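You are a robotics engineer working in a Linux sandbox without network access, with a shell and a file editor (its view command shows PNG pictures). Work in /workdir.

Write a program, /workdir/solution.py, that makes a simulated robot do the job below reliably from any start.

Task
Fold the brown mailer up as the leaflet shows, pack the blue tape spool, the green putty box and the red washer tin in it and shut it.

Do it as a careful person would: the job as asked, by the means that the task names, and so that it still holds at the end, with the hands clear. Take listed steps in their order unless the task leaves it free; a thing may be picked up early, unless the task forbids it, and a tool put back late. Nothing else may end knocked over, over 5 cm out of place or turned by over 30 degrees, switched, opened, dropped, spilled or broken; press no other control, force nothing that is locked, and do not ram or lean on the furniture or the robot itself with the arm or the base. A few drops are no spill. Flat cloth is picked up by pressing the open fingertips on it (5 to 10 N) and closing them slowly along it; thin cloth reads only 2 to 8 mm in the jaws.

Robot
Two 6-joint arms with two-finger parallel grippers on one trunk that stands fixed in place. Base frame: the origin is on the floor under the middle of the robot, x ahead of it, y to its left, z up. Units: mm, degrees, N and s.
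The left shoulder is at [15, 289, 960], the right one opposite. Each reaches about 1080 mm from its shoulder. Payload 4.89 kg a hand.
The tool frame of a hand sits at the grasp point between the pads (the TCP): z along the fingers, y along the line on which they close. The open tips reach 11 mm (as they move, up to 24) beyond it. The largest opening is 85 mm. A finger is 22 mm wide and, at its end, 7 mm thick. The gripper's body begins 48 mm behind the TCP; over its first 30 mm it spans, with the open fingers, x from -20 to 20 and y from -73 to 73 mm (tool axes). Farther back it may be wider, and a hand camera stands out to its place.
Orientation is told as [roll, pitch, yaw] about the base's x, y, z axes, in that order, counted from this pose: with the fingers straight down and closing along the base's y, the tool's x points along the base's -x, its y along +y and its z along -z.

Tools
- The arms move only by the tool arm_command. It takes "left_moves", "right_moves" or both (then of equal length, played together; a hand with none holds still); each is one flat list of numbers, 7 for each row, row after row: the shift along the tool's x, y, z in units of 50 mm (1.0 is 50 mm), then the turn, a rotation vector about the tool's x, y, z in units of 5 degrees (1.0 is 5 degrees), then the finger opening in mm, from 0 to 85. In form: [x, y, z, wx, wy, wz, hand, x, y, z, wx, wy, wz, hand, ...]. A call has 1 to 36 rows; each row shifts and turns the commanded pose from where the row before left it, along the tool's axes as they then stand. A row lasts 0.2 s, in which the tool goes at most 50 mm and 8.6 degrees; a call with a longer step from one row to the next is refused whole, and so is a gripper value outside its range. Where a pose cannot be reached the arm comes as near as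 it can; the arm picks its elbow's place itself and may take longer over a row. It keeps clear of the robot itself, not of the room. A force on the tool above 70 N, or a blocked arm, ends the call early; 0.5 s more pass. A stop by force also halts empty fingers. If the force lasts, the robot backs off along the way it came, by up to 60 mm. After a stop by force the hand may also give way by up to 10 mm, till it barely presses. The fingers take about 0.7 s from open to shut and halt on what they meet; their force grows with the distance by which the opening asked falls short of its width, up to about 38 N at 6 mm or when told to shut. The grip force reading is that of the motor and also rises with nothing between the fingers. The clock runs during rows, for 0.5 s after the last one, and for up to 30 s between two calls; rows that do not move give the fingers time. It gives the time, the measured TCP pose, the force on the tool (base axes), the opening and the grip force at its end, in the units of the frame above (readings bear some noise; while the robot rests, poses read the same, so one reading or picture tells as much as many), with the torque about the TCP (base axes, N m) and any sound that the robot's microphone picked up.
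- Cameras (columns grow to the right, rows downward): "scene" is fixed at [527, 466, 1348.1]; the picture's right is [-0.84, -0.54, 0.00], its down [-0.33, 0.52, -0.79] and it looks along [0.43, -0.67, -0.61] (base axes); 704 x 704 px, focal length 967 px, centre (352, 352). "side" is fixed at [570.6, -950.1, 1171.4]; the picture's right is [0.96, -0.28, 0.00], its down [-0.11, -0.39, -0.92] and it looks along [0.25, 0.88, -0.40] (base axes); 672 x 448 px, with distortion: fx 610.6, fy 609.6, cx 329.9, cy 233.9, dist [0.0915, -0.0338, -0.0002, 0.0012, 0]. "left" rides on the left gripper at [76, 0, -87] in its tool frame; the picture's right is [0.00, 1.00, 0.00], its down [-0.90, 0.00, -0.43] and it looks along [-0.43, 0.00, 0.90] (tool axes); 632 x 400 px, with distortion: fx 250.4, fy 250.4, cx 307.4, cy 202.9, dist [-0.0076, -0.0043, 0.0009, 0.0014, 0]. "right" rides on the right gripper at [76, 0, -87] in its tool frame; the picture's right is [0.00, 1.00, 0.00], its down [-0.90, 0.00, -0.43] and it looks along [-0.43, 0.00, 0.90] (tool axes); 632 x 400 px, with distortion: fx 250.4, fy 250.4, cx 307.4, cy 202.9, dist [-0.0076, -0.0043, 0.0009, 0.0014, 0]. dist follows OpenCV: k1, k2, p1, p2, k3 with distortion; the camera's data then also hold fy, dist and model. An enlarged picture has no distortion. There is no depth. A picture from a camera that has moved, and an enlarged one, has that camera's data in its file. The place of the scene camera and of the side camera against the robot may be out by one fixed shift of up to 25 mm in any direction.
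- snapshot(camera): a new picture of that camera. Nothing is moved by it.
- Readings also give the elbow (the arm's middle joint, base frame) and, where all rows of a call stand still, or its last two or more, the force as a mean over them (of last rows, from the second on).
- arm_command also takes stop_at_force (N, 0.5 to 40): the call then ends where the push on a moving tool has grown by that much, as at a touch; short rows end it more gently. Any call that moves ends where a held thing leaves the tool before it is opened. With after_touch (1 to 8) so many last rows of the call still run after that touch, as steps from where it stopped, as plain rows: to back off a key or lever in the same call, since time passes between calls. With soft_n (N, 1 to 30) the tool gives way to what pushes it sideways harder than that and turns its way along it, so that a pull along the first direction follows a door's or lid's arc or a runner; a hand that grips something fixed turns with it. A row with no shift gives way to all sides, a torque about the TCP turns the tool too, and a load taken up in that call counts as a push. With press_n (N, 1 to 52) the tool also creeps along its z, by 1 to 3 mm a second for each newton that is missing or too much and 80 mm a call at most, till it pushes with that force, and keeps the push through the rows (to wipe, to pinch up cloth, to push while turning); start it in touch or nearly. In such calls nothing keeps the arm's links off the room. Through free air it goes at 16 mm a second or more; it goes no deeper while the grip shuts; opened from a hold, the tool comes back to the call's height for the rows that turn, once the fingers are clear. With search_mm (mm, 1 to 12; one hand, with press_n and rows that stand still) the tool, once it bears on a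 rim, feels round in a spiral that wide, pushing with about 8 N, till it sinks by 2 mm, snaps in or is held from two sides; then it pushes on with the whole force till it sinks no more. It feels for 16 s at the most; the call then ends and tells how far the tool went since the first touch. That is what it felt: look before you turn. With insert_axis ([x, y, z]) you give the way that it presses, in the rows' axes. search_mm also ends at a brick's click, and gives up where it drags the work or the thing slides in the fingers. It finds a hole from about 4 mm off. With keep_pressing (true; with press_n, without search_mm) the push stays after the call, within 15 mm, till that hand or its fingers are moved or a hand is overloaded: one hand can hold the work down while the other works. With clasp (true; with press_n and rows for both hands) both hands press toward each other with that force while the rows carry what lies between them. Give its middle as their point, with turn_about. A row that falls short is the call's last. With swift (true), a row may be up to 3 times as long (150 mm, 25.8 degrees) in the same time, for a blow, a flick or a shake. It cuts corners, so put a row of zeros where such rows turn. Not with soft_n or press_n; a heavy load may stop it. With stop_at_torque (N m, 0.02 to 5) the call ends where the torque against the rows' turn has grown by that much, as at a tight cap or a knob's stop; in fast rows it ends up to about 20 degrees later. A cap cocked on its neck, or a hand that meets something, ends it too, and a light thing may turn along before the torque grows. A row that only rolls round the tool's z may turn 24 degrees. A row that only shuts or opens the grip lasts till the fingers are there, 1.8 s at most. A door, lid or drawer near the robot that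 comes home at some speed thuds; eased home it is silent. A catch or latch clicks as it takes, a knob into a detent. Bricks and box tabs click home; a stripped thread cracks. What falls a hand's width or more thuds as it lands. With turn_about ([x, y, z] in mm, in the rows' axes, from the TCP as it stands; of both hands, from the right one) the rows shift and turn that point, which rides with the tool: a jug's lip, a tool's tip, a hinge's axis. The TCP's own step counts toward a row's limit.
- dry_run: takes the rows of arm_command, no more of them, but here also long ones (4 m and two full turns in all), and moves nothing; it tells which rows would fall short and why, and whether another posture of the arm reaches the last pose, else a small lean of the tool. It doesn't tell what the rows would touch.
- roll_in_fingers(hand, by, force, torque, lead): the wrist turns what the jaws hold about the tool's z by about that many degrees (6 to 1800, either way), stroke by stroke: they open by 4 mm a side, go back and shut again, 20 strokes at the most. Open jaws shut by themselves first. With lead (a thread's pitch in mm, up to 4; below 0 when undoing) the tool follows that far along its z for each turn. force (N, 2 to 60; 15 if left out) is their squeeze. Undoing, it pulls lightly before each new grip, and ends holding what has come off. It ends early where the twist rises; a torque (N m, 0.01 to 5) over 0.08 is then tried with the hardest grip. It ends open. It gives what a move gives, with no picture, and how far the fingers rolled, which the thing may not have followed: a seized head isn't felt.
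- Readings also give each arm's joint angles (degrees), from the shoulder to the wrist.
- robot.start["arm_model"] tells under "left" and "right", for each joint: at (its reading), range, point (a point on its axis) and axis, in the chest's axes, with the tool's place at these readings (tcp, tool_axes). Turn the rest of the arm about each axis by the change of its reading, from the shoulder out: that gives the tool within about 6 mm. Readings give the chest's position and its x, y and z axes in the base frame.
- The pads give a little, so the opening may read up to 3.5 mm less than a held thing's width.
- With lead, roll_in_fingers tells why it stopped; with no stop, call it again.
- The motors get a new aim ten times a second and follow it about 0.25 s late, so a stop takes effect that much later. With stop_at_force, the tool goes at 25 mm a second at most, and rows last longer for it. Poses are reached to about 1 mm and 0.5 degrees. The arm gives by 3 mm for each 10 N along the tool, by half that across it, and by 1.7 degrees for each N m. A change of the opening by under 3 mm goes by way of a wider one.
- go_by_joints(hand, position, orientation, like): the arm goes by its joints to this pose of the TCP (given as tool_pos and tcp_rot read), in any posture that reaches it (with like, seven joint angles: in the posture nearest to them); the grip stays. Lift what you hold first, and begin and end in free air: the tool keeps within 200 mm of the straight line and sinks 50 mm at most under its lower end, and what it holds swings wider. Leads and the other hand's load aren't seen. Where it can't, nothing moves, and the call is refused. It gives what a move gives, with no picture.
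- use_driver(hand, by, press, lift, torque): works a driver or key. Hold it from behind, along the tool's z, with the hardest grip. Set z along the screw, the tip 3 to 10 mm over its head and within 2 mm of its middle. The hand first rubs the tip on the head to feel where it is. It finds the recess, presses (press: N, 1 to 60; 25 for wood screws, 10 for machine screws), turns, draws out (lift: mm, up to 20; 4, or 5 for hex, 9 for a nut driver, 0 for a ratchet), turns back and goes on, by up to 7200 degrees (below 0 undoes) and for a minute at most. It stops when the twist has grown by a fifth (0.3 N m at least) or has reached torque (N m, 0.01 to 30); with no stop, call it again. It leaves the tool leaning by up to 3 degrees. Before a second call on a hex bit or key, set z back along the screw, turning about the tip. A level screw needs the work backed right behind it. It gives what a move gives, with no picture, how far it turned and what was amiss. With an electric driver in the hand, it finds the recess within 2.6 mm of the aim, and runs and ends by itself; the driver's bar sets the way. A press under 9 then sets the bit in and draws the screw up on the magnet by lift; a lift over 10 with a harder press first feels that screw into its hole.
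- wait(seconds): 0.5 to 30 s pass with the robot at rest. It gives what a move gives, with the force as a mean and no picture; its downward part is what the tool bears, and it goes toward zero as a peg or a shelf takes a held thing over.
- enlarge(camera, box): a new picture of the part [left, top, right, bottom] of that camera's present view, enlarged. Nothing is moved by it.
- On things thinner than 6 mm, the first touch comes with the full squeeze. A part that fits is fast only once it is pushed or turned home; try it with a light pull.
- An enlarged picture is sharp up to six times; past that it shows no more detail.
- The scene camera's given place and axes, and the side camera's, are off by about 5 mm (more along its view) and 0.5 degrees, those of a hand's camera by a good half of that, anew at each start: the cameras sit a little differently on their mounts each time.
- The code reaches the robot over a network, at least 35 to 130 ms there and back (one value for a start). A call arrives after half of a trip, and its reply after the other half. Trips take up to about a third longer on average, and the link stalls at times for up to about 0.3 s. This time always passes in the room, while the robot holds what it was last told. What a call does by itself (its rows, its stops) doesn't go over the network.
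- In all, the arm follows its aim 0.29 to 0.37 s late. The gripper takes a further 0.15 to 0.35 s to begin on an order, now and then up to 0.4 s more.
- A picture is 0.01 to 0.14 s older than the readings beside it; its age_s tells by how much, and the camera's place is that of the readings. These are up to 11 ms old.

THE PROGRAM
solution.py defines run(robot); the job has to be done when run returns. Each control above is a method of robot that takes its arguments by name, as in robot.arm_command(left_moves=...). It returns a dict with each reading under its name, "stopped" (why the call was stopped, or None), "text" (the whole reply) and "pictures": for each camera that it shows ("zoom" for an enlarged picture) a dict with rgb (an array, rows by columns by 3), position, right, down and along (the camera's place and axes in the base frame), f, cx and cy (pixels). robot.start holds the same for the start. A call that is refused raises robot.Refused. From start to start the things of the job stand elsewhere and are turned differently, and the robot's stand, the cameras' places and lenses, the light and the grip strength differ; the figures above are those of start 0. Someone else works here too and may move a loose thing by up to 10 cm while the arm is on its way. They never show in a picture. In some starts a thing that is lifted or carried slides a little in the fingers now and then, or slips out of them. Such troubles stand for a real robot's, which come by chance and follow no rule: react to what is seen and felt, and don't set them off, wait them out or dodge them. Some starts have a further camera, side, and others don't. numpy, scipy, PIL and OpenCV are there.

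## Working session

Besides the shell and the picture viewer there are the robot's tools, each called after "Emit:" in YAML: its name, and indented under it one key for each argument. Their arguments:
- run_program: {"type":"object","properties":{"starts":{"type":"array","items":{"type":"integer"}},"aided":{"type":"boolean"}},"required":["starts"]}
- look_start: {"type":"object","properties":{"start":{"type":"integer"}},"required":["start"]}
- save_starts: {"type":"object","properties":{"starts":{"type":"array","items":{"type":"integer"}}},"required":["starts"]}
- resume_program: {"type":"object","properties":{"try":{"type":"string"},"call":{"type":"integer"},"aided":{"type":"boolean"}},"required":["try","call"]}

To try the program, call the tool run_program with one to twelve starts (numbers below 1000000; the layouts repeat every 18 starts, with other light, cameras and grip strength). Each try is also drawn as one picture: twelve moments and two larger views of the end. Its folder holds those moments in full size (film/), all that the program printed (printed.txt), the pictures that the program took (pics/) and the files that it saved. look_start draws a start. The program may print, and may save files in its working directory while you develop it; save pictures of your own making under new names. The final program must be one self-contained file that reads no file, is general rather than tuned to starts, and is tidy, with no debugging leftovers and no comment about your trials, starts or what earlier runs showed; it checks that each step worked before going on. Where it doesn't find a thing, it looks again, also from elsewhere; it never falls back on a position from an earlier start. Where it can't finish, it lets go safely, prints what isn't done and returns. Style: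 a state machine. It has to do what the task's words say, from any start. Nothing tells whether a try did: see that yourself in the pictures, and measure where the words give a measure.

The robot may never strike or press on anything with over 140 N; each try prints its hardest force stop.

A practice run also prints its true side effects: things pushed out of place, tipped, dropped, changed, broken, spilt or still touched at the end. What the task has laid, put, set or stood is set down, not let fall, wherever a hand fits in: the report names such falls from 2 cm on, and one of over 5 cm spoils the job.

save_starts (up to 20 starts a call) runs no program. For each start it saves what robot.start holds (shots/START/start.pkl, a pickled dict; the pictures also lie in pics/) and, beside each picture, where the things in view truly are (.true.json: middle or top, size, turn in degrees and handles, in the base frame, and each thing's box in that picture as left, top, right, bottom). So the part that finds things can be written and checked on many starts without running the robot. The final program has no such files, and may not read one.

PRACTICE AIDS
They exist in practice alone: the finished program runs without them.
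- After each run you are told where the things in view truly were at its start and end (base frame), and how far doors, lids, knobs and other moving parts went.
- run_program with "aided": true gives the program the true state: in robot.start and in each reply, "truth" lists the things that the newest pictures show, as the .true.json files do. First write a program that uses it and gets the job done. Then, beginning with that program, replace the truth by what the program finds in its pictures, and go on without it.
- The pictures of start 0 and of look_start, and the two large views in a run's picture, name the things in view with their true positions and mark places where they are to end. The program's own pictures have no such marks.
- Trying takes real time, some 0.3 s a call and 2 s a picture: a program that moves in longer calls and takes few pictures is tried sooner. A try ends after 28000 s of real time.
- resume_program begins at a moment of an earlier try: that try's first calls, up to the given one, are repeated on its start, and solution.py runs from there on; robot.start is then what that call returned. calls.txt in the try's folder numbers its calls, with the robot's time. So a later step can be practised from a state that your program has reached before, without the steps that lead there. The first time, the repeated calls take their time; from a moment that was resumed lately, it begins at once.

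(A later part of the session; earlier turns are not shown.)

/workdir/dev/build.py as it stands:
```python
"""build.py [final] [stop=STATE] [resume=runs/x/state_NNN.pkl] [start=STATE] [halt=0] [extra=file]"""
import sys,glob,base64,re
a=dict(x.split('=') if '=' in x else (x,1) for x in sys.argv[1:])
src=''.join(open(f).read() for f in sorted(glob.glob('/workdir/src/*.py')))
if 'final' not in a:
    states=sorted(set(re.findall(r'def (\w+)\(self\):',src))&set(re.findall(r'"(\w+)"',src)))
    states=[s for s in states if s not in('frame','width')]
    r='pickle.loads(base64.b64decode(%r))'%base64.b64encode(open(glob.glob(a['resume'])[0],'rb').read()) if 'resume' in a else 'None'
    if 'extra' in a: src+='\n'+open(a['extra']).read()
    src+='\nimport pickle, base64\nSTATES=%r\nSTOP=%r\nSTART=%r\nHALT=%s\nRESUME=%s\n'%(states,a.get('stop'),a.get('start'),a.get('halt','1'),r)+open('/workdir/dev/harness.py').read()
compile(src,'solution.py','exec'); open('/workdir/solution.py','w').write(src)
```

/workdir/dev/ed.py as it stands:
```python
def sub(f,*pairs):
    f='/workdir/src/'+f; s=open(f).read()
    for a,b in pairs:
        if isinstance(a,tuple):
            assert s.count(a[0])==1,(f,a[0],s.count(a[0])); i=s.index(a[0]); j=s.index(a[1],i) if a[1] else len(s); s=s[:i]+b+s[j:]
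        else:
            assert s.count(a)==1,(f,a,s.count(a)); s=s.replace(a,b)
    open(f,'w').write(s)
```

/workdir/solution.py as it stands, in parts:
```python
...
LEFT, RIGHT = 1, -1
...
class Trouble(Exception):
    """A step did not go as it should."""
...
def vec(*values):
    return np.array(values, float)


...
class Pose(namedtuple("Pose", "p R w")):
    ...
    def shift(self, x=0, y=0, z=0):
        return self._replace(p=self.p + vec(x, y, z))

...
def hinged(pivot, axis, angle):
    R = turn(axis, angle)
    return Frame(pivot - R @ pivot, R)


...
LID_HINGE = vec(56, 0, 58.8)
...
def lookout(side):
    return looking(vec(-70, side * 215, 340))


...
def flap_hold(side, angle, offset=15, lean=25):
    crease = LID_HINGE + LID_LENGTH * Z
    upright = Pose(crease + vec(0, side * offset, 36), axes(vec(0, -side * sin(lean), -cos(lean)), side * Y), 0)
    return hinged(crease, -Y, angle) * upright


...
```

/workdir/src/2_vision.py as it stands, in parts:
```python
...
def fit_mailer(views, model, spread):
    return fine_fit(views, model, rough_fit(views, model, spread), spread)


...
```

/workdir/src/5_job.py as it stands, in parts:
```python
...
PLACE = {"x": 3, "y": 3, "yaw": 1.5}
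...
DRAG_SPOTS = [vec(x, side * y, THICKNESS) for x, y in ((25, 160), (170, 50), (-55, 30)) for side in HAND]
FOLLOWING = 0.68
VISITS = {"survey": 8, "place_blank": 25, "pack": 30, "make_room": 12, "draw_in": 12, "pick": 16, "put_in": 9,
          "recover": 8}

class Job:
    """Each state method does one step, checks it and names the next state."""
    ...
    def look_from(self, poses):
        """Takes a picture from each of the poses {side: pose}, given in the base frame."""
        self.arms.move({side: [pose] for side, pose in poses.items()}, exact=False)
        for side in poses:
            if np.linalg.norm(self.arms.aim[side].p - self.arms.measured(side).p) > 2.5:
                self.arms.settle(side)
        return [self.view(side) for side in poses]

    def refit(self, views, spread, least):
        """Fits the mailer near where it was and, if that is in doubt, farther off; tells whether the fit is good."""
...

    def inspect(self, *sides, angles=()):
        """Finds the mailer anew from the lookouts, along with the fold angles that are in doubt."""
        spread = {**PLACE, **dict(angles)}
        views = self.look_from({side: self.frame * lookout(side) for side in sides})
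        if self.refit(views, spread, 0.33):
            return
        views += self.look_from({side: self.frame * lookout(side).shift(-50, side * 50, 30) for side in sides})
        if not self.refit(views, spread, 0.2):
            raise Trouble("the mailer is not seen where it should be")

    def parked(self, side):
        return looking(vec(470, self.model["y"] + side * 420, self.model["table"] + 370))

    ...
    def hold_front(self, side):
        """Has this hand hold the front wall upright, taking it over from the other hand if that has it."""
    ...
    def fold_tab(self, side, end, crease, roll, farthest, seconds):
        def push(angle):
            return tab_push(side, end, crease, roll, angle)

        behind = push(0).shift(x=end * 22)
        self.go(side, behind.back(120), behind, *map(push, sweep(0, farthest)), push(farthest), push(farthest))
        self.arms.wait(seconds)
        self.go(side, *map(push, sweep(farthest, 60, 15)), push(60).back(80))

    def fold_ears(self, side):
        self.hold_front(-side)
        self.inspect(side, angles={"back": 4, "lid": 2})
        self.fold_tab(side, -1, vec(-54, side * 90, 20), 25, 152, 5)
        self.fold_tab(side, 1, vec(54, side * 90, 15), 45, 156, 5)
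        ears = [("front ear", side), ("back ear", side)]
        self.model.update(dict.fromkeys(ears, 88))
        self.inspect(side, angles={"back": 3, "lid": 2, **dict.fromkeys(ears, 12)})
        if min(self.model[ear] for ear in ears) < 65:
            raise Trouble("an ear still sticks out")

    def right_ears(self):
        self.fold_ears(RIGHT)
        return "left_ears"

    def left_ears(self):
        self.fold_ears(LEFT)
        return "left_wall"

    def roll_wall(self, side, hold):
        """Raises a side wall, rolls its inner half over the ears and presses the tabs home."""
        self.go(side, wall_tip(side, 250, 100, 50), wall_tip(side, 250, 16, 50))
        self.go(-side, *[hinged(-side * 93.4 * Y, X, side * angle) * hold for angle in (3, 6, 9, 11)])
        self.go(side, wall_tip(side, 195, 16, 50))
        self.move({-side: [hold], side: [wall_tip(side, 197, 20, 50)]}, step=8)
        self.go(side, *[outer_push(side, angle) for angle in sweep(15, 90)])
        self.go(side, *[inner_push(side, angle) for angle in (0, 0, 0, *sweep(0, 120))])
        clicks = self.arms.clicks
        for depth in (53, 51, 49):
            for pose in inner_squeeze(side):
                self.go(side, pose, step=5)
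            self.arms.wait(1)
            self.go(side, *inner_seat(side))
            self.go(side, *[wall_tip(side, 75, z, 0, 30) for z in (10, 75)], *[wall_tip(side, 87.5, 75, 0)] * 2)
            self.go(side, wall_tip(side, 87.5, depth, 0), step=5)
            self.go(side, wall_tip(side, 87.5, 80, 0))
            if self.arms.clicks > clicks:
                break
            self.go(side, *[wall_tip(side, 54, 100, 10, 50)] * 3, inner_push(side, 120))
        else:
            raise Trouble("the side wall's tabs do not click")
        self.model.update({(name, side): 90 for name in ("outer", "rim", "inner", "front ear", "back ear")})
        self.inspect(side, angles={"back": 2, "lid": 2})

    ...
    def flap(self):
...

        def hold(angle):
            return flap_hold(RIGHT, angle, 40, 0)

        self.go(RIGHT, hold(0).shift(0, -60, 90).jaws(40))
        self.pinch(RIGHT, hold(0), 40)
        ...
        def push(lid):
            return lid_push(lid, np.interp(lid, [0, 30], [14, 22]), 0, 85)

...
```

```bash
cd /workdir/dev; cat > /tmp/e.py <<'E'
from ed import sub
sub('5_job.py',
(('    def inspect(self, *sides','    def parked'),'''    def inspect(self, *sides, angles=(), stands=(0,)):
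        """Finds the mailer anew from the lookouts, along with the fold angles that are in doubt."""
        def look(x, y, z):
            return self.look_from({side: self.frame * lookout(side).shift(x, side * y, z) for side in sides})

        spread = {**PLACE, **dict(angles)}
        views = [view for x in stands for view in look(x, 0, 0)]
        if not (self.refit(views, spread, 0.33) or self.refit(views + look(-50, 50, 30), spread, 0.2)):
            raise Trouble("the mailer is not seen where it should be")

'''),
('behind = push(0).shift(x=end * 22)','behind = push(0).shift(x=38 if end > 0 else -22)'),
(('    def fold_ears(self, side):','    def roll_wall'),'''    def fold_ears(self, side):
        """Folds in those of a side's two ears that stick out; tells whether both stay in."""
        self.hold_front(-side)
        self.inspect(side, angles={"back": 4, "lid": 2})
        front, back = ears = [("front ear", side), ("back ear", side)]
        if self.model[front] < FOLDED:
            self.fold_tab(side, -1, vec(-54, side * 90, 20), 25, 152, 5)
        if self.model[back] < FOLDED:
            self.fold_tab(side, 1, vec(54, side * 90, 15), 45, 156, 5)
        self.model.update(dict.fromkeys(ears, 88))
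        self.inspect(side, angles={"back": 3, "lid": 2, **dict.fromkeys(ears, 50)}, stands=(85, 0))
        return min(self.model[ear] for ear in ears) >= FOLDED

    def right_ears(self):
        return "left_ears" if self.fold_ears(RIGHT) else "right_ears"

    def left_ears(self):
        return "left_wall" if self.fold_ears(LEFT) else "left_ears"

'''),
('FOLLOWING = 0.68\n','FOLLOWING = 0.68\nFOLDED = 60\n'),
('''        def hold(angle):
            return flap_hold(RIGHT, angle, 40, 0)
''','''        def hold(angle):
            """The lid leans back toward the end, which keeps the wrist above the table."""
            return hinged(LID_HINGE, Y, np.interp(angle, [55, 92], [0, 10])) * flap_hold(RIGHT, angle, 40, 0)
'''))
E
python3 /tmp/e.py 2>&1 || PYTHONPATH=. python3 /tmp/e.py; cd ..; python3 dev/build.py halt=0; grep -n "FOLDED" solution.py | head
```

```text
Traceback (most recent call last):
  File "/tmp/e.py", line 1, in <module>
    from ed import sub
ModuleNotFoundError: No module named 'ed'
665:FOLDED = 60
975:        if self.model[front] < FOLDED:
977:        if self.model[back] < FOLDED:
981:        return min(self.model[ear] for ear in ears) >= FOLDED
```

```bash
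cd /workdir; cat > dev/x_ear.py <<'E'
_fe = Job.fold_ears
def _fe2(self, side):
    self.hold_front(-side)
    views = [v for x in (85, 0) for v in self.look_from({side: self.frame * lookout(side).shift(x)})]
    ears = [("front ear", side), ("back ear", side)]
    fit_mailer(views, {**self.model, **dict.fromkeys(ears, 88)}, {**PLACE, "back": 3, "lid": 2, **dict.fromkeys(ears, 50)})
    return _fe(self, side)
Job.fold_ears = _fe2
E
python3 dev/build.py halt=0 extra=dev/x_ear.py
```

```text
(no output)
```

Emit:
run_program:
  starts: [60,66,68,71,73,74,76,77,80,82,83,87]
  aided: true

```text
start 60: the program ran to its end; ended at 622 s after 305 calls; force stops 0; side effects: none; picture: runs/051_start60/film.png
truly, at the start (base frame, mm): brown mailer middle [673.0, -175.0, 721.0], turned -91.0 degrees; blue tape spool middle [871.0, 153.0, 728.0], turned -26.0 degrees; brown mailer inside top [677.0, -175.0, 723.0], turned -91.0 degrees; green putty box middle [812.0, -443.0, 729.0], turned 46.0 degrees; red washer tin middle [951.0, 4.0, 728.0], turned -87.0 degrees; brown mailer right front ear middle [589.0, -287.0, 721.0], turned to -0.0 degrees (shut 90.0, open 0.0); brown mailer right inner wall middle [670.0, -361.0, 721.0], turned to 0.0 degrees (shut 90.0, open 0.0); brown mailer right wall top middle [670.0, -329.0, 721.0], turned to 0.0 degrees (shut 90.0, open 0.0); brown mailer right outer wall middle [671.0, -297.0, 721.0], turned to -0.0 degrees (shut 90.0, open 0.0); brown mailer left inner wall middle [676.0, 12.0, 721.0], turned to 0.0 degrees (shut 90.0, open 0.0); yellow screen middle [737.0, 305.0, 741.0], turned -90.0 degrees; brown mailer front wall middle [590.0, -173.0, 721.0], turned to -0.0 degrees (shut 90.0, open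 0.0); brown mailer left front ear middle [593.0, -60.0, 721.0], turned to -0.0 degrees (shut 90.0, open 0.0); brown mailer left wall top middle [675.0, -20.0, 721.0], turned to 0.0 degrees (shut 90.0, open 0.0); brown mailer right back ear middle [752.0, -289.0, 721.0], turned to 0.0 degrees (shut 90.0, open 0.0); brown mailer left outer wall middle [675.0, -52.0, 721.0], turned to -0.0 degrees (shut 90.0, open 0.0)
truly, at the end (base frame, mm): brown mailer middle [671.0, -159.0, 721.0], turned -90.0 degrees; blue tape spool middle [697.0, -117.0, 731.0], turned -12.0 degrees; brown mailer inside top [675.0, -159.0, 723.0], turned -90.0 degrees; green putty box middle [677.0, -213.0, 732.0], turned 6.0 degrees; red washer tin middle [652.0, -159.0, 731.0], turned -63.0 degrees; brown mailer left wall top middle [671.0, -69.0, 780.0], turned to 90.3 degrees (shut 90.0, open 0.0); brown mailer right wall top middle [671.0, -250.0, 779.0], turned to 91.0 degrees (shut 90.0, open 0.0); brown mailer left outer wall middle [671.0, -66.0, 751.0], turned to 89.5 degrees (shut 90.0, open 0.0); brown mailer left lid wing middle [671.0, -77.0, 756.0], turned to 88.9 degrees (shut 90.0, open 0.0); brown mailer left front ear middle [637.0, -69.0, 751.0], turned to 89.4 degrees (shut 90.0, open 0.0); brown mailer right outer wall middle [671.0, -253.0, 751.0], turned to 89.5 degrees (shut 90.0, open 0.0); brown mailer left inner wall middle [671.0, -73.0, 751.0], turned to 89.0 degrees (shut 90.0, open 0.0); brown mailer right lid wing middle [672.0, -242.0, 756.0], turned to 89.3 degrees (shut 90.0, open 0.0); brown mailer right front ear middle [638.0, -250.0, 751.0], turned to 89.4 degrees (shut 90.0, open 0.0); brown mailer left back ear middle [700.0, -69.0, 749.0], turned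 to 89.5 degrees (shut 90.0, open 0.0); brown mailer right inner wall middle [671.0, -246.0, 751.0], turned to 88.3 degrees (shut 90.0, open 0.0)
truly, parts that move: brown mailer right front ear turns from 90 (shut) to 0 (open) degrees: -0 at the start, -0 to 152.2 on the way, 89.4 at the end; brown mailer right inner wall turns from 90 (shut) to 0 (open) degrees: 0 at the start, 0 to 109.3 on the way, 88.3 at the end; brown mailer right wall top turns from 90 (shut) to 0 (open) degrees: 0 at the start, -0.2 to 99.2 on the way, 91 at the end; brown mailer right outer wall turns from 90 (shut) to 0 (open) degrees: -0 at the start, -0 to 90.4 on the way, 89.5 at the end; brown mailer left inner wall turns from 90 (shut) to 0 (open) degrees: 0 at the start, 0 to 100.8 on the way, 89 at the end; brown mailer front wall turns from 90 (shut) to 0 (open) degrees: -0 at the start, -0 to 89.6 on the way, 84 at the end; brown mailer left front ear turns from 90 (shut) to 0 (open) degrees: -0 at the start, -0 to 150.9 on the way, 89.4 at the end; brown mailer left wall top turns from 90 (shut) to 0 (open) degrees: 0 at the start, -0.3 to 99.3 on the way, 90.3 at the end
The mailer is folded, packed and shut.

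start 66: the program ran to its end; ended at 635 s after 312 calls; force stops 0; side effects: none; picture: runs/051_start66/film.png
truly, at the start (base frame, mm): brown mailer middle [689.0, -134.0, 721.0], turned -107.0 degrees; blue tape spool middle [723.0, 144.0, 728.0], turned -110.0 degrees; brown mailer inside top [692.0, -135.0, 723.0], turned -107.0 degrees; green putty box middle [1037.0, -410.0, 729.0], turned 0.0 degrees; red washer tin middle [880.0, 64.0, 728.0], turned 29.0 degrees; brown mailer left front ear middle [645.0, -1.0, 721.0], turned to -0.0 degrees (shut 90.0, open 0.0); brown mailer right inner wall middle [633.0, -312.0, 721.0], turned to 0.0 degrees (shut 90.0, open 0.0); brown mailer right wall top middle [642.0, -281.0, 721.0], turned to 0.0 degrees (shut 90.0, open 0.0); brown mailer right outer wall middle [652.0, -251.0, 721.0], turned to -0.0 degrees (shut 90.0, open 0.0); brown mailer right front ear middle [577.0, -218.0, 721.0], turned to -0.0 degrees (shut 90.0, open 0.0); brown mailer left inner wall middle [744.0, 44.0, 721.0], turned to 0.0 degrees (shut 90.0, open 0.0); brown mailer left wall top middle [735.0, 14.0, 721.0], turned to 0.0 degrees (shut 90.0, open 0.0); brown mailer left outer wall middle [725.0, -17.0, 721.0], turned to -0.0 degrees (shut 90.0, open 0.0); brown mailer right back ear middle [732.0, -267.0, 721.0], turned to 0.0 degrees (shut 90.0, open 0.0); brown mailer front wall middle [610.0, -109.0, 721.0], turned to 0.0 degrees (shut 90.0, open 0.0); brown mailer right lid wing middle [815.0, -282.0, 721.0], turned to 0.0 degrees (shut 90.0, open 0.0)
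truly, at the end (base frame, mm): brown mailer middle [681.0, -167.0, 721.0], turned -90.0 degrees; blue tape spool middle [705.0, -123.0, 731.0], turned -87.0 degrees; brown mailer inside top [685.0, -167.0, 723.0], turned -90.0 degrees; green putty box middle [683.0, -223.0, 732.0], turned 8.0 degrees; red washer tin middle [662.0, -167.0, 731.0], turned 52.0 degrees; brown mailer right wall top middle [681.0, -257.0, 780.0], turned to 86.2 degrees (shut 90.0, open 0.0); brown mailer left wall top middle [681.0, -77.0, 780.0], turned to 84.1 degrees (shut 90.0, open 0.0); brown mailer right outer wall middle [681.0, -261.0, 751.0], turned to 89.5 degrees (shut 90.0, open 0.0); brown mailer left outer wall middle [681.0, -73.0, 751.0], turned to 89.5 degrees (shut 90.0, open 0.0); brown mailer right lid wing middle [681.0, -248.0, 756.0], turned to 91.7 degrees (shut 90.0, open 0.0); brown mailer right front ear middle [647.0, -257.0, 752.0], turned to 89.7 degrees (shut 90.0, open 0.0); brown mailer right inner wall middle [681.0, -253.0, 751.0], turned to 93.1 degrees (shut 90.0, open 0.0); brown mailer left lid wing middle [681.0, -85.0, 756.0], turned to 89.2 degrees (shut 90.0, open 0.0); brown mailer left front ear middle [647.0, -77.0, 752.0], turned to 89.4 degrees (shut 90.0, open 0.0); brown mailer left inner wall middle [681.0, -81.0, 752.0], turned to 95.2 degrees (shut 90.0, open 0.0); brown mailer right back ear middle [710.0, -257.0, 749.0], turned to 89.5 degrees (shut 90.0, open 0.0)
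truly, parts that move: brown mailer left front ear turns from 90 (shut) to 0 (open) degrees: -0 at the start, -0 to 149.2 on the way, 89.4 at the end; brown mailer right inner wall turns from 90 (shut) to 0 (open) degrees: 0 at the start, 0 to 108.8 on the way, 93.1 at the end; brown mailer right wall top turns from 90 (shut) to 0 (open) degrees: 0 at the start, -0.2 to 98.8 on the way, 86.2 at the end; brown mailer right outer wall turns from 90 (shut) to 0 (open) degrees: -0 at the start, -0 to 90.4 on the way, 89.5 at the end; brown mailer right front ear turns from 90 (shut) to 0 (open) degrees: -0 at the start, -0 to 150.1 on the way, 89.7 at the end; brown mailer left inner wall turns from 90 (shut) to 0 (open) degrees: 0 at the start, 0 to 110.5 on the way, 95.2 at the end; brown mailer left wall top turns from 90 (shut) to 0 (open) degrees: 0 at the start, -0.2 to 99.2 on the way, 84.1 at the end; brown mailer left outer wall turns from 90 (shut) to 0 (open) degrees: -0 at the start, -0 to 90.4 on the way, 89.5 at the end
The mailer is folded, packed and shut.

start 68: the program ran to its end; ended at 779 s after 393 calls; force stops 0; side effects: none; picture: runs/051_start68/film.png
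truly, at the start (base frame, mm): brown mailer middle [746.0, -256.0, 721.0], turned 18.0 degrees; blue tape spool middle [777.0, 155.0, 728.0], turned 142.0 degrees; brown mailer inside top [745.0, -252.0, 723.0], turned 18.0 degrees; green putty box middle [847.0, -404.0, 729.0], turned 173.0 degrees; red washer tin middle [927.0, 39.0, 728.0], turned -141.0 degrees; brown mailer left inner wall middle [569.0, -313.0, 721.0], turned to -0.0 degrees (shut 90.0, open 0.0); brown mailer left wall top middle [599.0, -304.0, 721.0], turned to -0.0 degrees (shut 90.0, open 0.0); brown mailer left outer wall middle [630.0, -294.0, 721.0], turned to -0.0 degrees (shut 90.0, open 0.0); brown mailer left front ear middle [663.0, -369.0, 721.0], turned to -0.0 degrees (shut 90.0, open 0.0); brown mailer left back ear middle [613.0, -213.0, 721.0], turned to 0.0 degrees (shut 90.0, open 0.0); brown mailer tuck flap middle [672.0, -26.0, 721.0], turned to -0.0 degrees (shut 90.0, open 0.0); brown mailer front wall middle [772.0, -335.0, 721.0], turned to 0.0 degrees (shut 90.0, open 0.0); brown mailer left lid wing middle [597.0, -131.0, 721.0], turned to 0.0 degrees (shut 90.0, open 0.0); brown mailer back wall middle [721.0, -177.0, 721.0], turned to -0.0 degrees (shut 90.0, open 0.0); brown mailer lid middle [696.0, -100.0, 721.0], turned to -0.0 degrees (shut 90.0, open 0.0); yellow screen middle [737.0, 355.0, 741.0], turned -90.0 degrees
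truly, at the end (base frame, mm): brown mailer middle [680.0, -168.0, 721.0], turned -90.0 degrees; blue tape spool middle [701.0, -125.0, 731.0], turned 165.0 degrees; brown mailer inside top [684.0, -168.0, 723.0], turned -90.0 degrees; green putty box middle [680.0, -226.0, 732.0], turned -177.0 degrees; red washer tin middle [660.0, -171.0, 731.0], turned -117.0 degrees; brown mailer right wall top middle [680.0, -258.0, 780.0], turned to 88.7 degrees (shut 90.0, open 0.0); brown mailer left wall top middle [679.0, -78.0, 780.0], turned to 87.8 degrees (shut 90.0, open 0.0); brown mailer right outer wall middle [680.0, -262.0, 751.0], turned to 89.5 degrees (shut 90.0, open 0.0); brown mailer left outer wall middle [679.0, -75.0, 751.0], turned to 89.5 degrees (shut 90.0, open 0.0); brown mailer left lid wing middle [680.0, -86.0, 756.0], turned to 89.6 degrees (shut 90.0, open 0.0); brown mailer right lid wing middle [680.0, -250.0, 756.0], turned to 91.1 degrees (shut 90.0, open 0.0); brown mailer right front ear middle [646.0, -258.0, 752.0], turned to 89.6 degrees (shut 90.0, open 0.0); brown mailer left front ear middle [646.0, -78.0, 752.0], turned to 89.4 degrees (shut 90.0, open 0.0); brown mailer right inner wall middle [680.0, -255.0, 751.0], turned to 90.6 degrees (shut 90.0, open 0.0); brown mailer left inner wall middle [679.0, -82.0, 751.0], turned to 91.5 degrees (shut 90.0, open 0.0); brown mailer right back ear middle [709.0, -258.0, 749.0], turned to 89.5 degrees (shut 90.0, open 0.0)
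truly, parts that move: brown mailer left inner wall turns from 90 (shut) to 0 (open) degrees: -0 at the start, -0 to 109.7 on the way, 91.5 at the end; brown mailer left wall top turns from 90 (shut) to 0 (open) degrees: -0 at the start, -0.2 to 99.6 on the way, 87.8 at the end; brown mailer left outer wall turns from 90 (shut) to 0 (open) degrees: -0 at the start, -0 to 90.4 on the way, 89.5 at the end; brown mailer left front ear turns from 90 (shut) to 0 (open) degrees: -0 at the start, -0 to 154.7 on the way, 89.4 at the end; brown mailer left back ear turns from 90 (shut) to 0 (open) degrees: 0 at the start, -22.7 to 150.2 on the way, 89.5 at the end; brown mailer tuck flap turns from 90 (shut) to 0 (open) degrees: -0 at the start, -0.9 to 113.7 on the way, 88.5 at the end; brown mailer front wall turns from 90 (shut) to 0 (open) degrees: 0 at the start, -0.1 to 89.9 on the way, 83.6 at the end; brown mailer left lid wing turns from 90 (shut) to 0 (open) degrees: 0 at the start, 0 to 151.9 on the way, 89.6 at the end
The mailer is folded, packed and shut.

start 71: the program ran to its end; ended at 720 s after 364 calls; force stops 0; side effects: none; picture: runs/051_start71/film.png
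truly, at the start (base frame, mm): brown mailer middle [692.0, -206.0, 721.0], turned -107.0 degrees; blue tape spool middle [915.0, -11.0, 728.0], turned 25.0 degrees; brown mailer inside top [696.0, -207.0, 723.0], turned -107.0 degrees; green putty box middle [893.0, -397.0, 729.0], turned 154.0 degrees; red washer tin middle [794.0, 152.0, 728.0], turned -27.0 degrees; brown mailer left inner wall middle [748.0, -27.0, 721.0], turned to 0.0 degrees (shut 90.0, open 0.0); brown mailer left front ear middle [648.0, -73.0, 721.0], turned to -0.0 degrees (shut 90.0, open 0.0); brown mailer right inner wall middle [636.0, -384.0, 721.0], turned to 0.0 degrees (shut 90.0, open 0.0); brown mailer right wall top middle [646.0, -353.0, 721.0], turned to 0.0 degrees (shut 90.0, open 0.0); brown mailer left wall top middle [739.0, -58.0, 721.0], turned to 0.0 degrees (shut 90.0, open 0.0); brown mailer right outer wall middle [655.0, -322.0, 721.0], turned to -0.0 degrees (shut 90.0, open 0.0); brown mailer left outer wall middle [729.0, -89.0, 721.0], turned to -0.0 degrees (shut 90.0, open 0.0); brown mailer right front ear middle [580.0, -289.0, 721.0], turned to -0.0 degrees (shut 90.0, open 0.0); brown mailer right back ear middle [736.0, -338.0, 721.0], turned to 0.0 degrees (shut 90.0, open 0.0); yellow screen middle [687.0, 355.0, 741.0], turned -90.0 degrees; yellow screen middle [745.0, 355.0, 741.0], turned -90.0 degrees
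truly, at the end (base frame, mm): brown mailer middle [677.0, -166.0, 721.0], turned -91.0 degrees; blue tape spool middle [702.0, -123.0, 731.0], turned 74.0 degrees; brown mailer inside top [681.0, -166.0, 723.0], turned -91.0 degrees; green putty box middle [675.0, -224.0, 732.0], turned -176.0 degrees; red washer tin middle [673.0, -166.0, 731.0], turned -8.0 degrees; brown mailer right wall top middle [675.0, -256.0, 780.0], turned to 83.8 degrees (shut 90.0, open 0.0); brown mailer left wall top middle [678.0, -76.0, 780.0], turned to 86.2 degrees (shut 90.0, open 0.0); brown mailer right outer wall middle [675.0, -260.0, 751.0], turned to 89.5 degrees (shut 90.0, open 0.0); brown mailer right lid wing middle [676.0, -248.0, 756.0], turned to 89.0 degrees (shut 90.0, open 0.0); brown mailer left outer wall middle [678.0, -73.0, 751.0], turned to 89.5 degrees (shut 90.0, open 0.0); brown mailer right front ear middle [642.0, -256.0, 752.0], turned to 89.5 degrees (shut 90.0, open 0.0); brown mailer right inner wall middle [675.0, -252.0, 752.0], turned to 95.4 degrees (shut 90.0, open 0.0); brown mailer left front ear middle [644.0, -76.0, 752.0], turned to 89.7 degrees (shut 90.0, open 0.0); brown mailer left lid wing middle [678.0, -85.0, 756.0], turned to 93.1 degrees (shut 90.0, open 0.0); brown mailer left inner wall middle [678.0, -80.0, 751.0], turned to 93.0 degrees (shut 90.0, open 0.0); brown mailer right back ear middle [705.0, -257.0, 749.0], turned to 89.5 degrees (shut 90.0, open 0.0)
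truly, parts that move: brown mailer left inner wall turns from 90 (shut) to 0 (open) degrees: 0 at the start, 0 to 109.2 on the way, 93 at the end; brown mailer left front ear turns from 90 (shut) to 0 (open) degrees: -0 at the start, -0 to 148.8 on the way, 89.7 at the end; brown mailer right inner wall turns from 90 (shut) to 0 (open) degrees: 0 at the start, 0 to 104.1 on the way, 95.4 at the end; brown mailer right wall top turns from 90 (shut) to 0 (open) degrees: 0 at the start, -0.2 to 91.6 on the way, 83.8 at the end; brown mailer left wall top turns from 90 (shut) to 0 (open) degrees: 0 at the start, -0.2 to 99.1 on the way, 86.2 at the end; brown mailer right outer wall turns from 90 (shut) to 0 (open) degrees: -0 at the start, -0 to 90.4 on the way, 89.5 at the end; brown mailer left outer wall turns from 90 (shut) to 0 (open) degrees: -0 at the start, -0 to 90.4 on the way, 89.5 at the end; brown mailer right front ear turns from 90 (shut) to 0 (open) degrees: -0 at the start, -0 to 154.7 on the way, 89.5 at the end
The mailer is folded, packed and shut.

start 73: the program ran to its end; ended at 639 s after 337 calls; force stops 0; side effects: none; picture: runs/051_start73/film.png
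truly, at the start (base frame, mm): brown mailer middle [715.0, -234.0, 721.0], turned -87.0 degrees; blue tape spool middle [997.0, -26.0, 728.0], turned 142.0 degrees; brown mailer inside top [719.0, -234.0, 723.0], turned -87.0 degrees; green putty box middle [947.0, -469.0, 729.0], turned -3.0 degrees; red washer tin middle [876.0, 116.0, 728.0], turned 68.0 degrees; brown mailer right front ear middle [639.0, -352.0, 721.0], turned to -0.0 degrees (shut 90.0, open 0.0); brown mailer right wall top middle [722.0, -389.0, 721.0], turned to 0.0 degrees (shut 90.0, open 0.0); brown mailer right inner wall middle [724.0, -421.0, 721.0], turned to 0.0 degrees (shut 90.0, open 0.0); brown mailer right outer wall middle [721.0, -357.0, 721.0], turned to -0.0 degrees (shut 90.0, open 0.0); brown mailer front wall middle [633.0, -238.0, 721.0], turned to -0.0 degrees (shut 90.0, open 0.0); brown mailer right back ear middle [802.0, -344.0, 721.0], turned to 0.0 degrees (shut 90.0, open 0.0); brown mailer back wall middle [799.0, -231.0, 721.0], turned to -0.0 degrees (shut 90.0, open 0.0); brown mailer right lid wing middle [885.0, -330.0, 721.0], turned to 0.0 degrees (shut 90.0, open 0.0); brown mailer left inner wall middle [707.0, -48.0, 721.0], turned to 0.0 degrees (shut 90.0, open 0.0); brown mailer left front ear middle [629.0, -125.0, 721.0], turned to -0.0 degrees (shut 90.0, open 0.0); brown mailer left wall top middle [709.0, -80.0, 721.0], turned to 0.0 degrees (shut 90.0, open 0.0)
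truly, at the end (base frame, mm): brown mailer middle [684.0, -167.0, 721.0], turned -90.0 degrees; blue tape spool middle [710.0, -125.0, 731.0], turned 178.0 degrees; brown mailer inside top [688.0, -167.0, 723.0], turned -90.0 degrees; green putty box middle [687.0, -198.0, 732.0], turned 1.0 degrees; red washer tin middle [705.0, -190.0, 749.0], turned 89.0 degrees; brown mailer right wall top middle [684.0, -258.0, 780.0], turned to 89.4 degrees (shut 90.0, open 0.0); brown mailer left wall top middle [684.0, -77.0, 780.0], turned to 86.4 degrees (shut 90.0, open 0.0); brown mailer right outer wall middle [684.0, -261.0, 751.0], turned to 89.5 degrees (shut 90.0, open 0.0); brown mailer right lid wing middle [684.0, -249.0, 757.0], turned to 91.7 degrees (shut 90.0, open 0.0); brown mailer left outer wall middle [684.0, -74.0, 751.0], turned to 89.5 degrees (shut 90.0, open 0.0); brown mailer right front ear middle [651.0, -258.0, 752.0], turned to 89.4 degrees (shut 90.0, open 0.0); brown mailer left lid wing middle [684.0, -85.0, 757.0], turned to 89.5 degrees (shut 90.0, open 0.0); brown mailer right inner wall middle [684.0, -254.0, 751.0], turned to 89.9 degrees (shut 90.0, open 0.0); brown mailer left front ear middle [651.0, -77.0, 752.0], turned to 89.4 degrees (shut 90.0, open 0.0); brown mailer left inner wall middle [684.0, -81.0, 751.0], turned to 92.9 degrees (shut 90.0, open 0.0); brown mailer right back ear middle [714.0, -258.0, 749.0], turned to 89.5 degrees (shut 90.0, open 0.0)
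truly, parts that move: brown mailer right front ear turns from 90 (shut) to 0 (open) degrees: -0 at the start, -0 to 158.7 on the way, 89.4 at the end; brown mailer right wall top turns from 90 (shut) to 0 (open) degrees: 0 at the start, -0.1 to 97.7 on the way, 89.4 at the end; brown mailer right inner wall turns from 90 (shut) to 0 (open) degrees: 0 at the start, 0 to 109.7 on the way, 89.9 at the end; brown mailer right outer wall turns from 90 (shut) to 0 (open) degrees: -0 at the start, -0 to 90.2 on the way, 89.5 at the end; brown mailer front wall turns from 90 (shut) to 0 (open) degrees: -0 at the start, -0.1 to 90 on the way, 83.8 at the end; brown mailer right back ear turns from 90 (shut) to 0 (open) degrees: 0 at the start, -34.6 to 147 on the way, 89.5 at the end; brown mailer back wall turns from 90 (shut) to 0 (open) degrees: -0 at the start, -0.2 to 150.5 on the way, 91.3 at the end; brown mailer right lid wing turns from 90 (shut) to 0 (open) degrees: 0 at the start, 0 to 155.6 on the way, 91.7 at the end
The mailer is folded, packed and shut.

start 74: the program ran to its end; ended at 656 s after 294 calls; force stops 0; side effects: none; picture: runs/051_start74/film.png
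truly, at the start (base frame, mm): brown mailer middle [761.0, -304.0, 721.0], turned -73.0 degrees; blue tape spool middle [881.0, 124.0, 728.0], turned 109.0 degrees; brown mailer inside top [765.0, -303.0, 723.0], turned -73.0 degrees; green putty box middle [912.0, -446.0, 729.0], turned -89.0 degrees; red washer tin middle [869.0, -60.0, 728.0], turned 1.0 degrees; brown mailer front wall middle [682.0, -327.0, 721.0], turned to 0.0 degrees (shut 90.0, open 0.0); brown mailer right front ear middle [715.0, -436.0, 721.0], turned to -0.0 degrees (shut 90.0, open 0.0); brown mailer left front ear middle [650.0, -218.0, 721.0], turned to -0.0 degrees (shut 90.0, open 0.0); brown mailer left inner wall middle [708.0, -125.0, 721.0], turned to 0.0 degrees (shut 90.0, open 0.0); brown mailer left wall top middle [717.0, -155.0, 721.0], turned to 0.0 degrees (shut 90.0, open 0.0); brown mailer right outer wall middle [796.0, -421.0, 721.0], turned to -0.0 degrees (shut 90.0, open 0.0); brown mailer left outer wall middle [726.0, -186.0, 721.0], turned to -0.0 degrees (shut 90.0, open 0.0); brown mailer right wall top middle [805.0, -452.0, 721.0], turned to 0.0 degrees (shut 90.0, open 0.0)
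truly, at the end (base frame, mm): brown mailer middle [760.0, -167.0, 721.0], turned -83.0 degrees; blue tape spool middle [881.0, 124.0, 728.0], turned 109.0 degrees; brown mailer inside top [763.0, -167.0, 723.0], turned -83.0 degrees; green putty box middle [912.0, -446.0, 729.0], turned -89.0 degrees; red washer tin middle [869.0, -60.0, 728.0], turned 1.0 degrees; brown mailer left lid wing middle [814.0, -56.0, 832.0], turned to -1.2 degrees (shut 90.0, open 0.0); brown mailer right lid wing middle [839.0, -261.0, 832.0], turned to 0.9 degrees (shut 90.0, open 0.0); brown mailer left inner wall middle [745.0, -55.0, 781.0], turned to 49.4 degrees (shut 90.0, open 0.0); brown mailer left wall top middle [742.0, -31.0, 762.0], turned to 57.4 degrees (shut 90.0, open 0.0); brown mailer right front ear middle [719.0, -264.0, 758.0], turned to 87.6 degrees (shut 90.0, open 0.0); brown mailer left front ear middle [696.0, -84.0, 758.0], turned to 87.1 degrees (shut 90.0, open 0.0); brown mailer left outer wall middle [745.0, -52.0, 740.0], turned to 39.6 degrees (shut 90.0, open 0.0); brown mailer right inner wall middle [783.0, -352.0, 722.0], turned to 0.0 degrees (shut 90.0, open 0.0); brown mailer tuck flap middle [835.0, -157.0, 908.0], turned to -0.0 degrees (shut 90.0, open 0.0); brown mailer right wall top middle [779.0, -321.0, 722.0], turned to 0.2 degrees (shut 90.0, open 0.0); brown mailer left back ear middle [781.0, -73.0, 752.0], turned to 87.8 degrees (shut 90.0, open 0.0)
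truly, parts that move: brown mailer front wall turns from 90 (shut) to 0 (open) degrees: 0 at the start, -0.4 to 89.3 on the way, 51.6 at the end; brown mailer right front ear turns from 90 (shut) to 0 (open) degrees: -0 at the start, -0 to 151.4 on the way, 87.6 at the end; brown mailer left front ear turns from 90 (shut) to 0 (open) degrees: -0 at the start, -0 to 148.8 on the way, 87.1 at the end; brown mailer left inner wall turns from 90 (shut) to 0 (open) degrees: 0 at the start, 0 to 86.9 on the way, 49.4 at the end; brown mailer left wall top turns from 90 (shut) to 0 (open) degrees: 0 at the start, -0.2 to 99.4 on the way, 57.4 at the end; brown mailer right outer wall turns from 90 (shut) to 0 (open) degrees: -0 at the start, -0 to 10.6 on the way, 0.4 at the end; brown mailer left outer wall turns from 90 (shut) to 0 (open) degrees: -0 at the start, -0 to 90.4 on the way, 39.6 at the end; brown mailer right wall top turns from 90 (shut) to 0 (open) degrees: 0 at the start, -0.3 to 0.4 on the way, 0.2 at the end
left_wall: the side wall's tabs do not click
left_wall: the side wall's tabs do not click
left_wall: the side wall's tabs do not click
Not done: the step 'left_wall' and all after it, so the mailer is not shut. Packed: nothing.

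start 76: the program ran to its end; ended at 674 s after 350 calls; force stops 0; side effects: none; picture: runs/051_start76/film.png
truly, at the start (base frame, mm): brown mailer middle [705.0, -67.0, 721.0], turned -86.0 degrees; blue tape spool middle [994.0, 132.0, 728.0], turned -52.0 degrees; brown mailer inside top [709.0, -67.0, 723.0], turned -86.0 degrees; green putty box middle [914.0, -307.0, 729.0], turned 158.0 degrees; red washer tin middle [815.0, 152.0, 728.0], turned -103.0 degrees; yellow screen middle [787.0, 405.0, 741.0], turned -90.0 degrees; brown mailer left inner wall middle [690.0, 119.0, 721.0], turned to 0.0 degrees (shut 90.0, open 0.0); yellow screen middle [845.0, 405.0, 741.0], turned -90.0 degrees; screen board middle [845.0, 405.0, 729.0], turned -90.0 degrees; brown mailer left wall top middle [693.0, 87.0, 721.0], turned to 0.0 degrees (shut 90.0, open 0.0); red nozzle middle [730.0, 516.0, 731.0], turned -90.0 degrees; flush cap middle [805.0, 500.0, 733.0], turned -90.0 degrees; yellow screen middle [903.0, 405.0, 741.0], turned -90.0 degrees; brown mailer left outer wall middle [695.0, 55.0, 721.0], turned to -0.0 degrees (shut 90.0, open 0.0); brown mailer right front ear middle [632.0, -186.0, 721.0], turned to -0.0 degrees (shut 90.0, open 0.0); brown mailer left back ear middle [777.0, 53.0, 721.0], turned to 0.0 degrees (shut 90.0, open 0.0)
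truly, at the end (base frame, mm): brown mailer middle [693.0, -167.0, 721.0], turned -91.0 degrees; blue tape spool middle [717.0, -125.0, 731.0], turned -34.0 degrees; brown mailer inside top [697.0, -167.0, 723.0], turned -91.0 degrees; green putty box middle [693.0, -224.0, 732.0], turned -177.0 degrees; red washer tin middle [674.0, -168.0, 731.0], turned -84.0 degrees; brown mailer left wall top middle [694.0, -77.0, 780.0], turned to 83.6 degrees (shut 90.0, open 0.0); brown mailer right wall top middle [691.0, -257.0, 780.0], turned to 85.6 degrees (shut 90.0, open 0.0); brown mailer left outer wall middle [694.0, -74.0, 751.0], turned to 89.5 degrees (shut 90.0, open 0.0); brown mailer right outer wall middle [691.0, -261.0, 751.0], turned to 89.5 degrees (shut 90.0, open 0.0); brown mailer left lid wing middle [695.0, -85.0, 756.0], turned to 90.6 degrees (shut 90.0, open 0.0); brown mailer right lid wing middle [692.0, -249.0, 756.0], turned to 90.8 degrees (shut 90.0, open 0.0); brown mailer left front ear middle [661.0, -77.0, 752.0], turned to 89.4 degrees (shut 90.0, open 0.0); brown mailer left inner wall middle [694.0, -81.0, 752.0], turned to 95.6 degrees (shut 90.0, open 0.0); brown mailer right front ear middle [658.0, -257.0, 752.0], turned to 89.7 degrees (shut 90.0, open 0.0); brown mailer right inner wall middle [691.0, -254.0, 752.0], turned to 93.6 degrees (shut 90.0, open 0.0); brown mailer left back ear middle [724.0, -78.0, 749.0], turned to 89.5 degrees (shut 90.0, open 0.0)
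truly, parts that move: brown mailer left inner wall turns from 90 (shut) to 0 (open) degrees: 0 at the start, 0 to 109.8 on the way, 95.6 at the end; brown mailer left wall top turns from 90 (shut) to 0 (open) degrees: 0 at the start, -0.2 to 99.3 on the way, 83.6 at the end; brown mailer left outer wall turns from 90 (shut) to 0 (open) degrees: -0 at the start, -0 to 90.4 on the way, 89.5 at the end; brown mailer right front ear turns from 90 (shut) to 0 (open) degrees: -0 at the start, -0 to 153.2 on the way, 89.7 at the end; brown mailer left back ear turns from 90 (shut) to 0 (open) degrees: 0 at the start, -22.9 to 148.2 on the way, 89.5 at the end; brown mailer right inner wall turns from 90 (shut) to 0 (open) degrees: 0 at the start, 0 to 110.1 on the way, 93.6 at the end; brown mailer right wall top turns from 90 (shut) to 0 (open) degrees: 0 at the start, -0.1 to 94.6 on the way, 85.6 at the end; brown mailer right outer wall turns from 90 (shut) to 0 (open) degrees: -0 at the start, -0 to 90.4 on the way, 89.5 at the end
The mailer is folded, packed and shut.

start 77: the program ran to its end; ended at 655 s after 335 calls; force stops 0; side effects: none; picture: runs/051_start77/film.png
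truly, at the start (base frame, mm): brown mailer middle [785.0, -57.0, 721.0], turned -108.0 degrees; blue tape spool middle [835.0, 240.0, 728.0], turned 56.0 degrees; brown mailer inside top [789.0, -58.0, 723.0], turned -108.0 degrees; green putty box middle [862.0, -365.0, 729.0], turned 170.0 degrees; red washer tin middle [960.0, 193.0, 728.0], turned 89.0 degrees; brown mailer right front ear middle [672.0, -139.0, 721.0], turned to -0.0 degrees (shut 90.0, open 0.0); brown mailer right inner wall middle [727.0, -234.0, 721.0], turned to 0.0 degrees (shut 90.0, open 0.0); brown mailer right wall top middle [737.0, -204.0, 721.0], turned to 0.0 degrees (shut 90.0, open 0.0); brown mailer right outer wall middle [747.0, -173.0, 721.0], turned to -0.0 degrees (shut 90.0, open 0.0); yellow screen middle [787.0, 405.0, 741.0], turned -90.0 degrees; brown mailer left front ear middle [743.0, 76.0, 721.0], turned to -0.0 degrees (shut 90.0, open 0.0); brown mailer front wall middle [707.0, -31.0, 721.0], turned to 0.0 degrees (shut 90.0, open 0.0); yellow screen middle [845.0, 405.0, 741.0], turned -90.0 degrees; brown mailer right back ear middle [827.0, -191.0, 721.0], turned to 0.0 degrees (shut 90.0, open 0.0); red nozzle middle [730.0, 516.0, 731.0], turned -90.0 degrees; screen board middle [845.0, 405.0, 729.0], turned -90.0 degrees
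truly, at the end (base frame, mm): brown mailer middle [686.0, -166.0, 721.0], turned -90.0 degrees; blue tape spool middle [709.0, -125.0, 731.0], turned 71.0 degrees; brown mailer inside top [690.0, -166.0, 723.0], turned -90.0 degrees; green putty box middle [685.0, -227.0, 732.0], turned -176.0 degrees; red washer tin middle [672.0, -170.0, 731.0], turned 102.0 degrees; brown mailer right wall top middle [685.0, -257.0, 780.0], turned to 82.5 degrees (shut 90.0, open 0.0); brown mailer left wall top middle [686.0, -76.0, 780.0], turned to 84.2 degrees (shut 90.0, open 0.0); brown mailer right outer wall middle [685.0, -260.0, 751.0], turned to 89.6 degrees (shut 90.0, open 0.0); brown mailer left outer wall middle [686.0, -73.0, 751.0], turned to 89.5 degrees (shut 90.0, open 0.0); brown mailer right lid wing middle [686.0, -248.0, 756.0], turned to 91.2 degrees (shut 90.0, open 0.0); brown mailer right front ear middle [651.0, -256.0, 752.0], turned to 89.7 degrees (shut 90.0, open 0.0); brown mailer left lid wing middle [687.0, -85.0, 756.0], turned to 92.1 degrees (shut 90.0, open 0.0); brown mailer right inner wall middle [685.0, -253.0, 752.0], turned to 96.8 degrees (shut 90.0, open 0.0); brown mailer left front ear middle [652.0, -76.0, 752.0], turned to 89.8 degrees (shut 90.0, open 0.0); brown mailer left inner wall middle [686.0, -80.0, 752.0], turned to 95.1 degrees (shut 90.0, open 0.0); brown mailer right back ear middle [715.0, -257.0, 749.0], turned to 89.5 degrees (shut 90.0, open 0.0)
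truly, parts that move: brown mailer right front ear turns from 90 (shut) to 0 (open) degrees: -0 at the start, -0 to 151.7 on the way, 89.7 at the end; brown mailer right inner wall turns from 90 (shut) to 0 (open) degrees: 0 at the start, 0 to 110.4 on the way, 96.8 at the end; brown mailer right wall top turns from 90 (shut) to 0 (open) degrees: 0 at the start, -0.2 to 90.5 on the way, 82.5 at the end; brown mailer right outer wall turns from 90 (shut) to 0 (open) degrees: -0 at the start, -0 to 90.4 on the way, 89.6 at the end; brown mailer left front ear turns from 90 (shut) to 0 (open) degrees: -0 at the start, -0 to 154.2 on the way, 89.8 at the end; brown mailer front wall turns from 90 (shut) to 0 (open) degrees: 0 at the start, -0.7 to 89.3 on the way, 83 at the end; brown mailer right back ear turns from 90 (shut) to 0 (open) degrees: 0 at the start, -34.3 to 151.9 on the way, 89.5 at the end; brown mailer left wall top turns from 90 (shut) to 0 (open) degrees: 0 at the start, -0.1 to 99.5 on the way, 84.2 at the end
The mailer is folded, packed and shut.

start 80: the program ran to its end; ended at 700 s after 348 calls; force stops 0; side effects: none; picture: runs/051_start80/film.png
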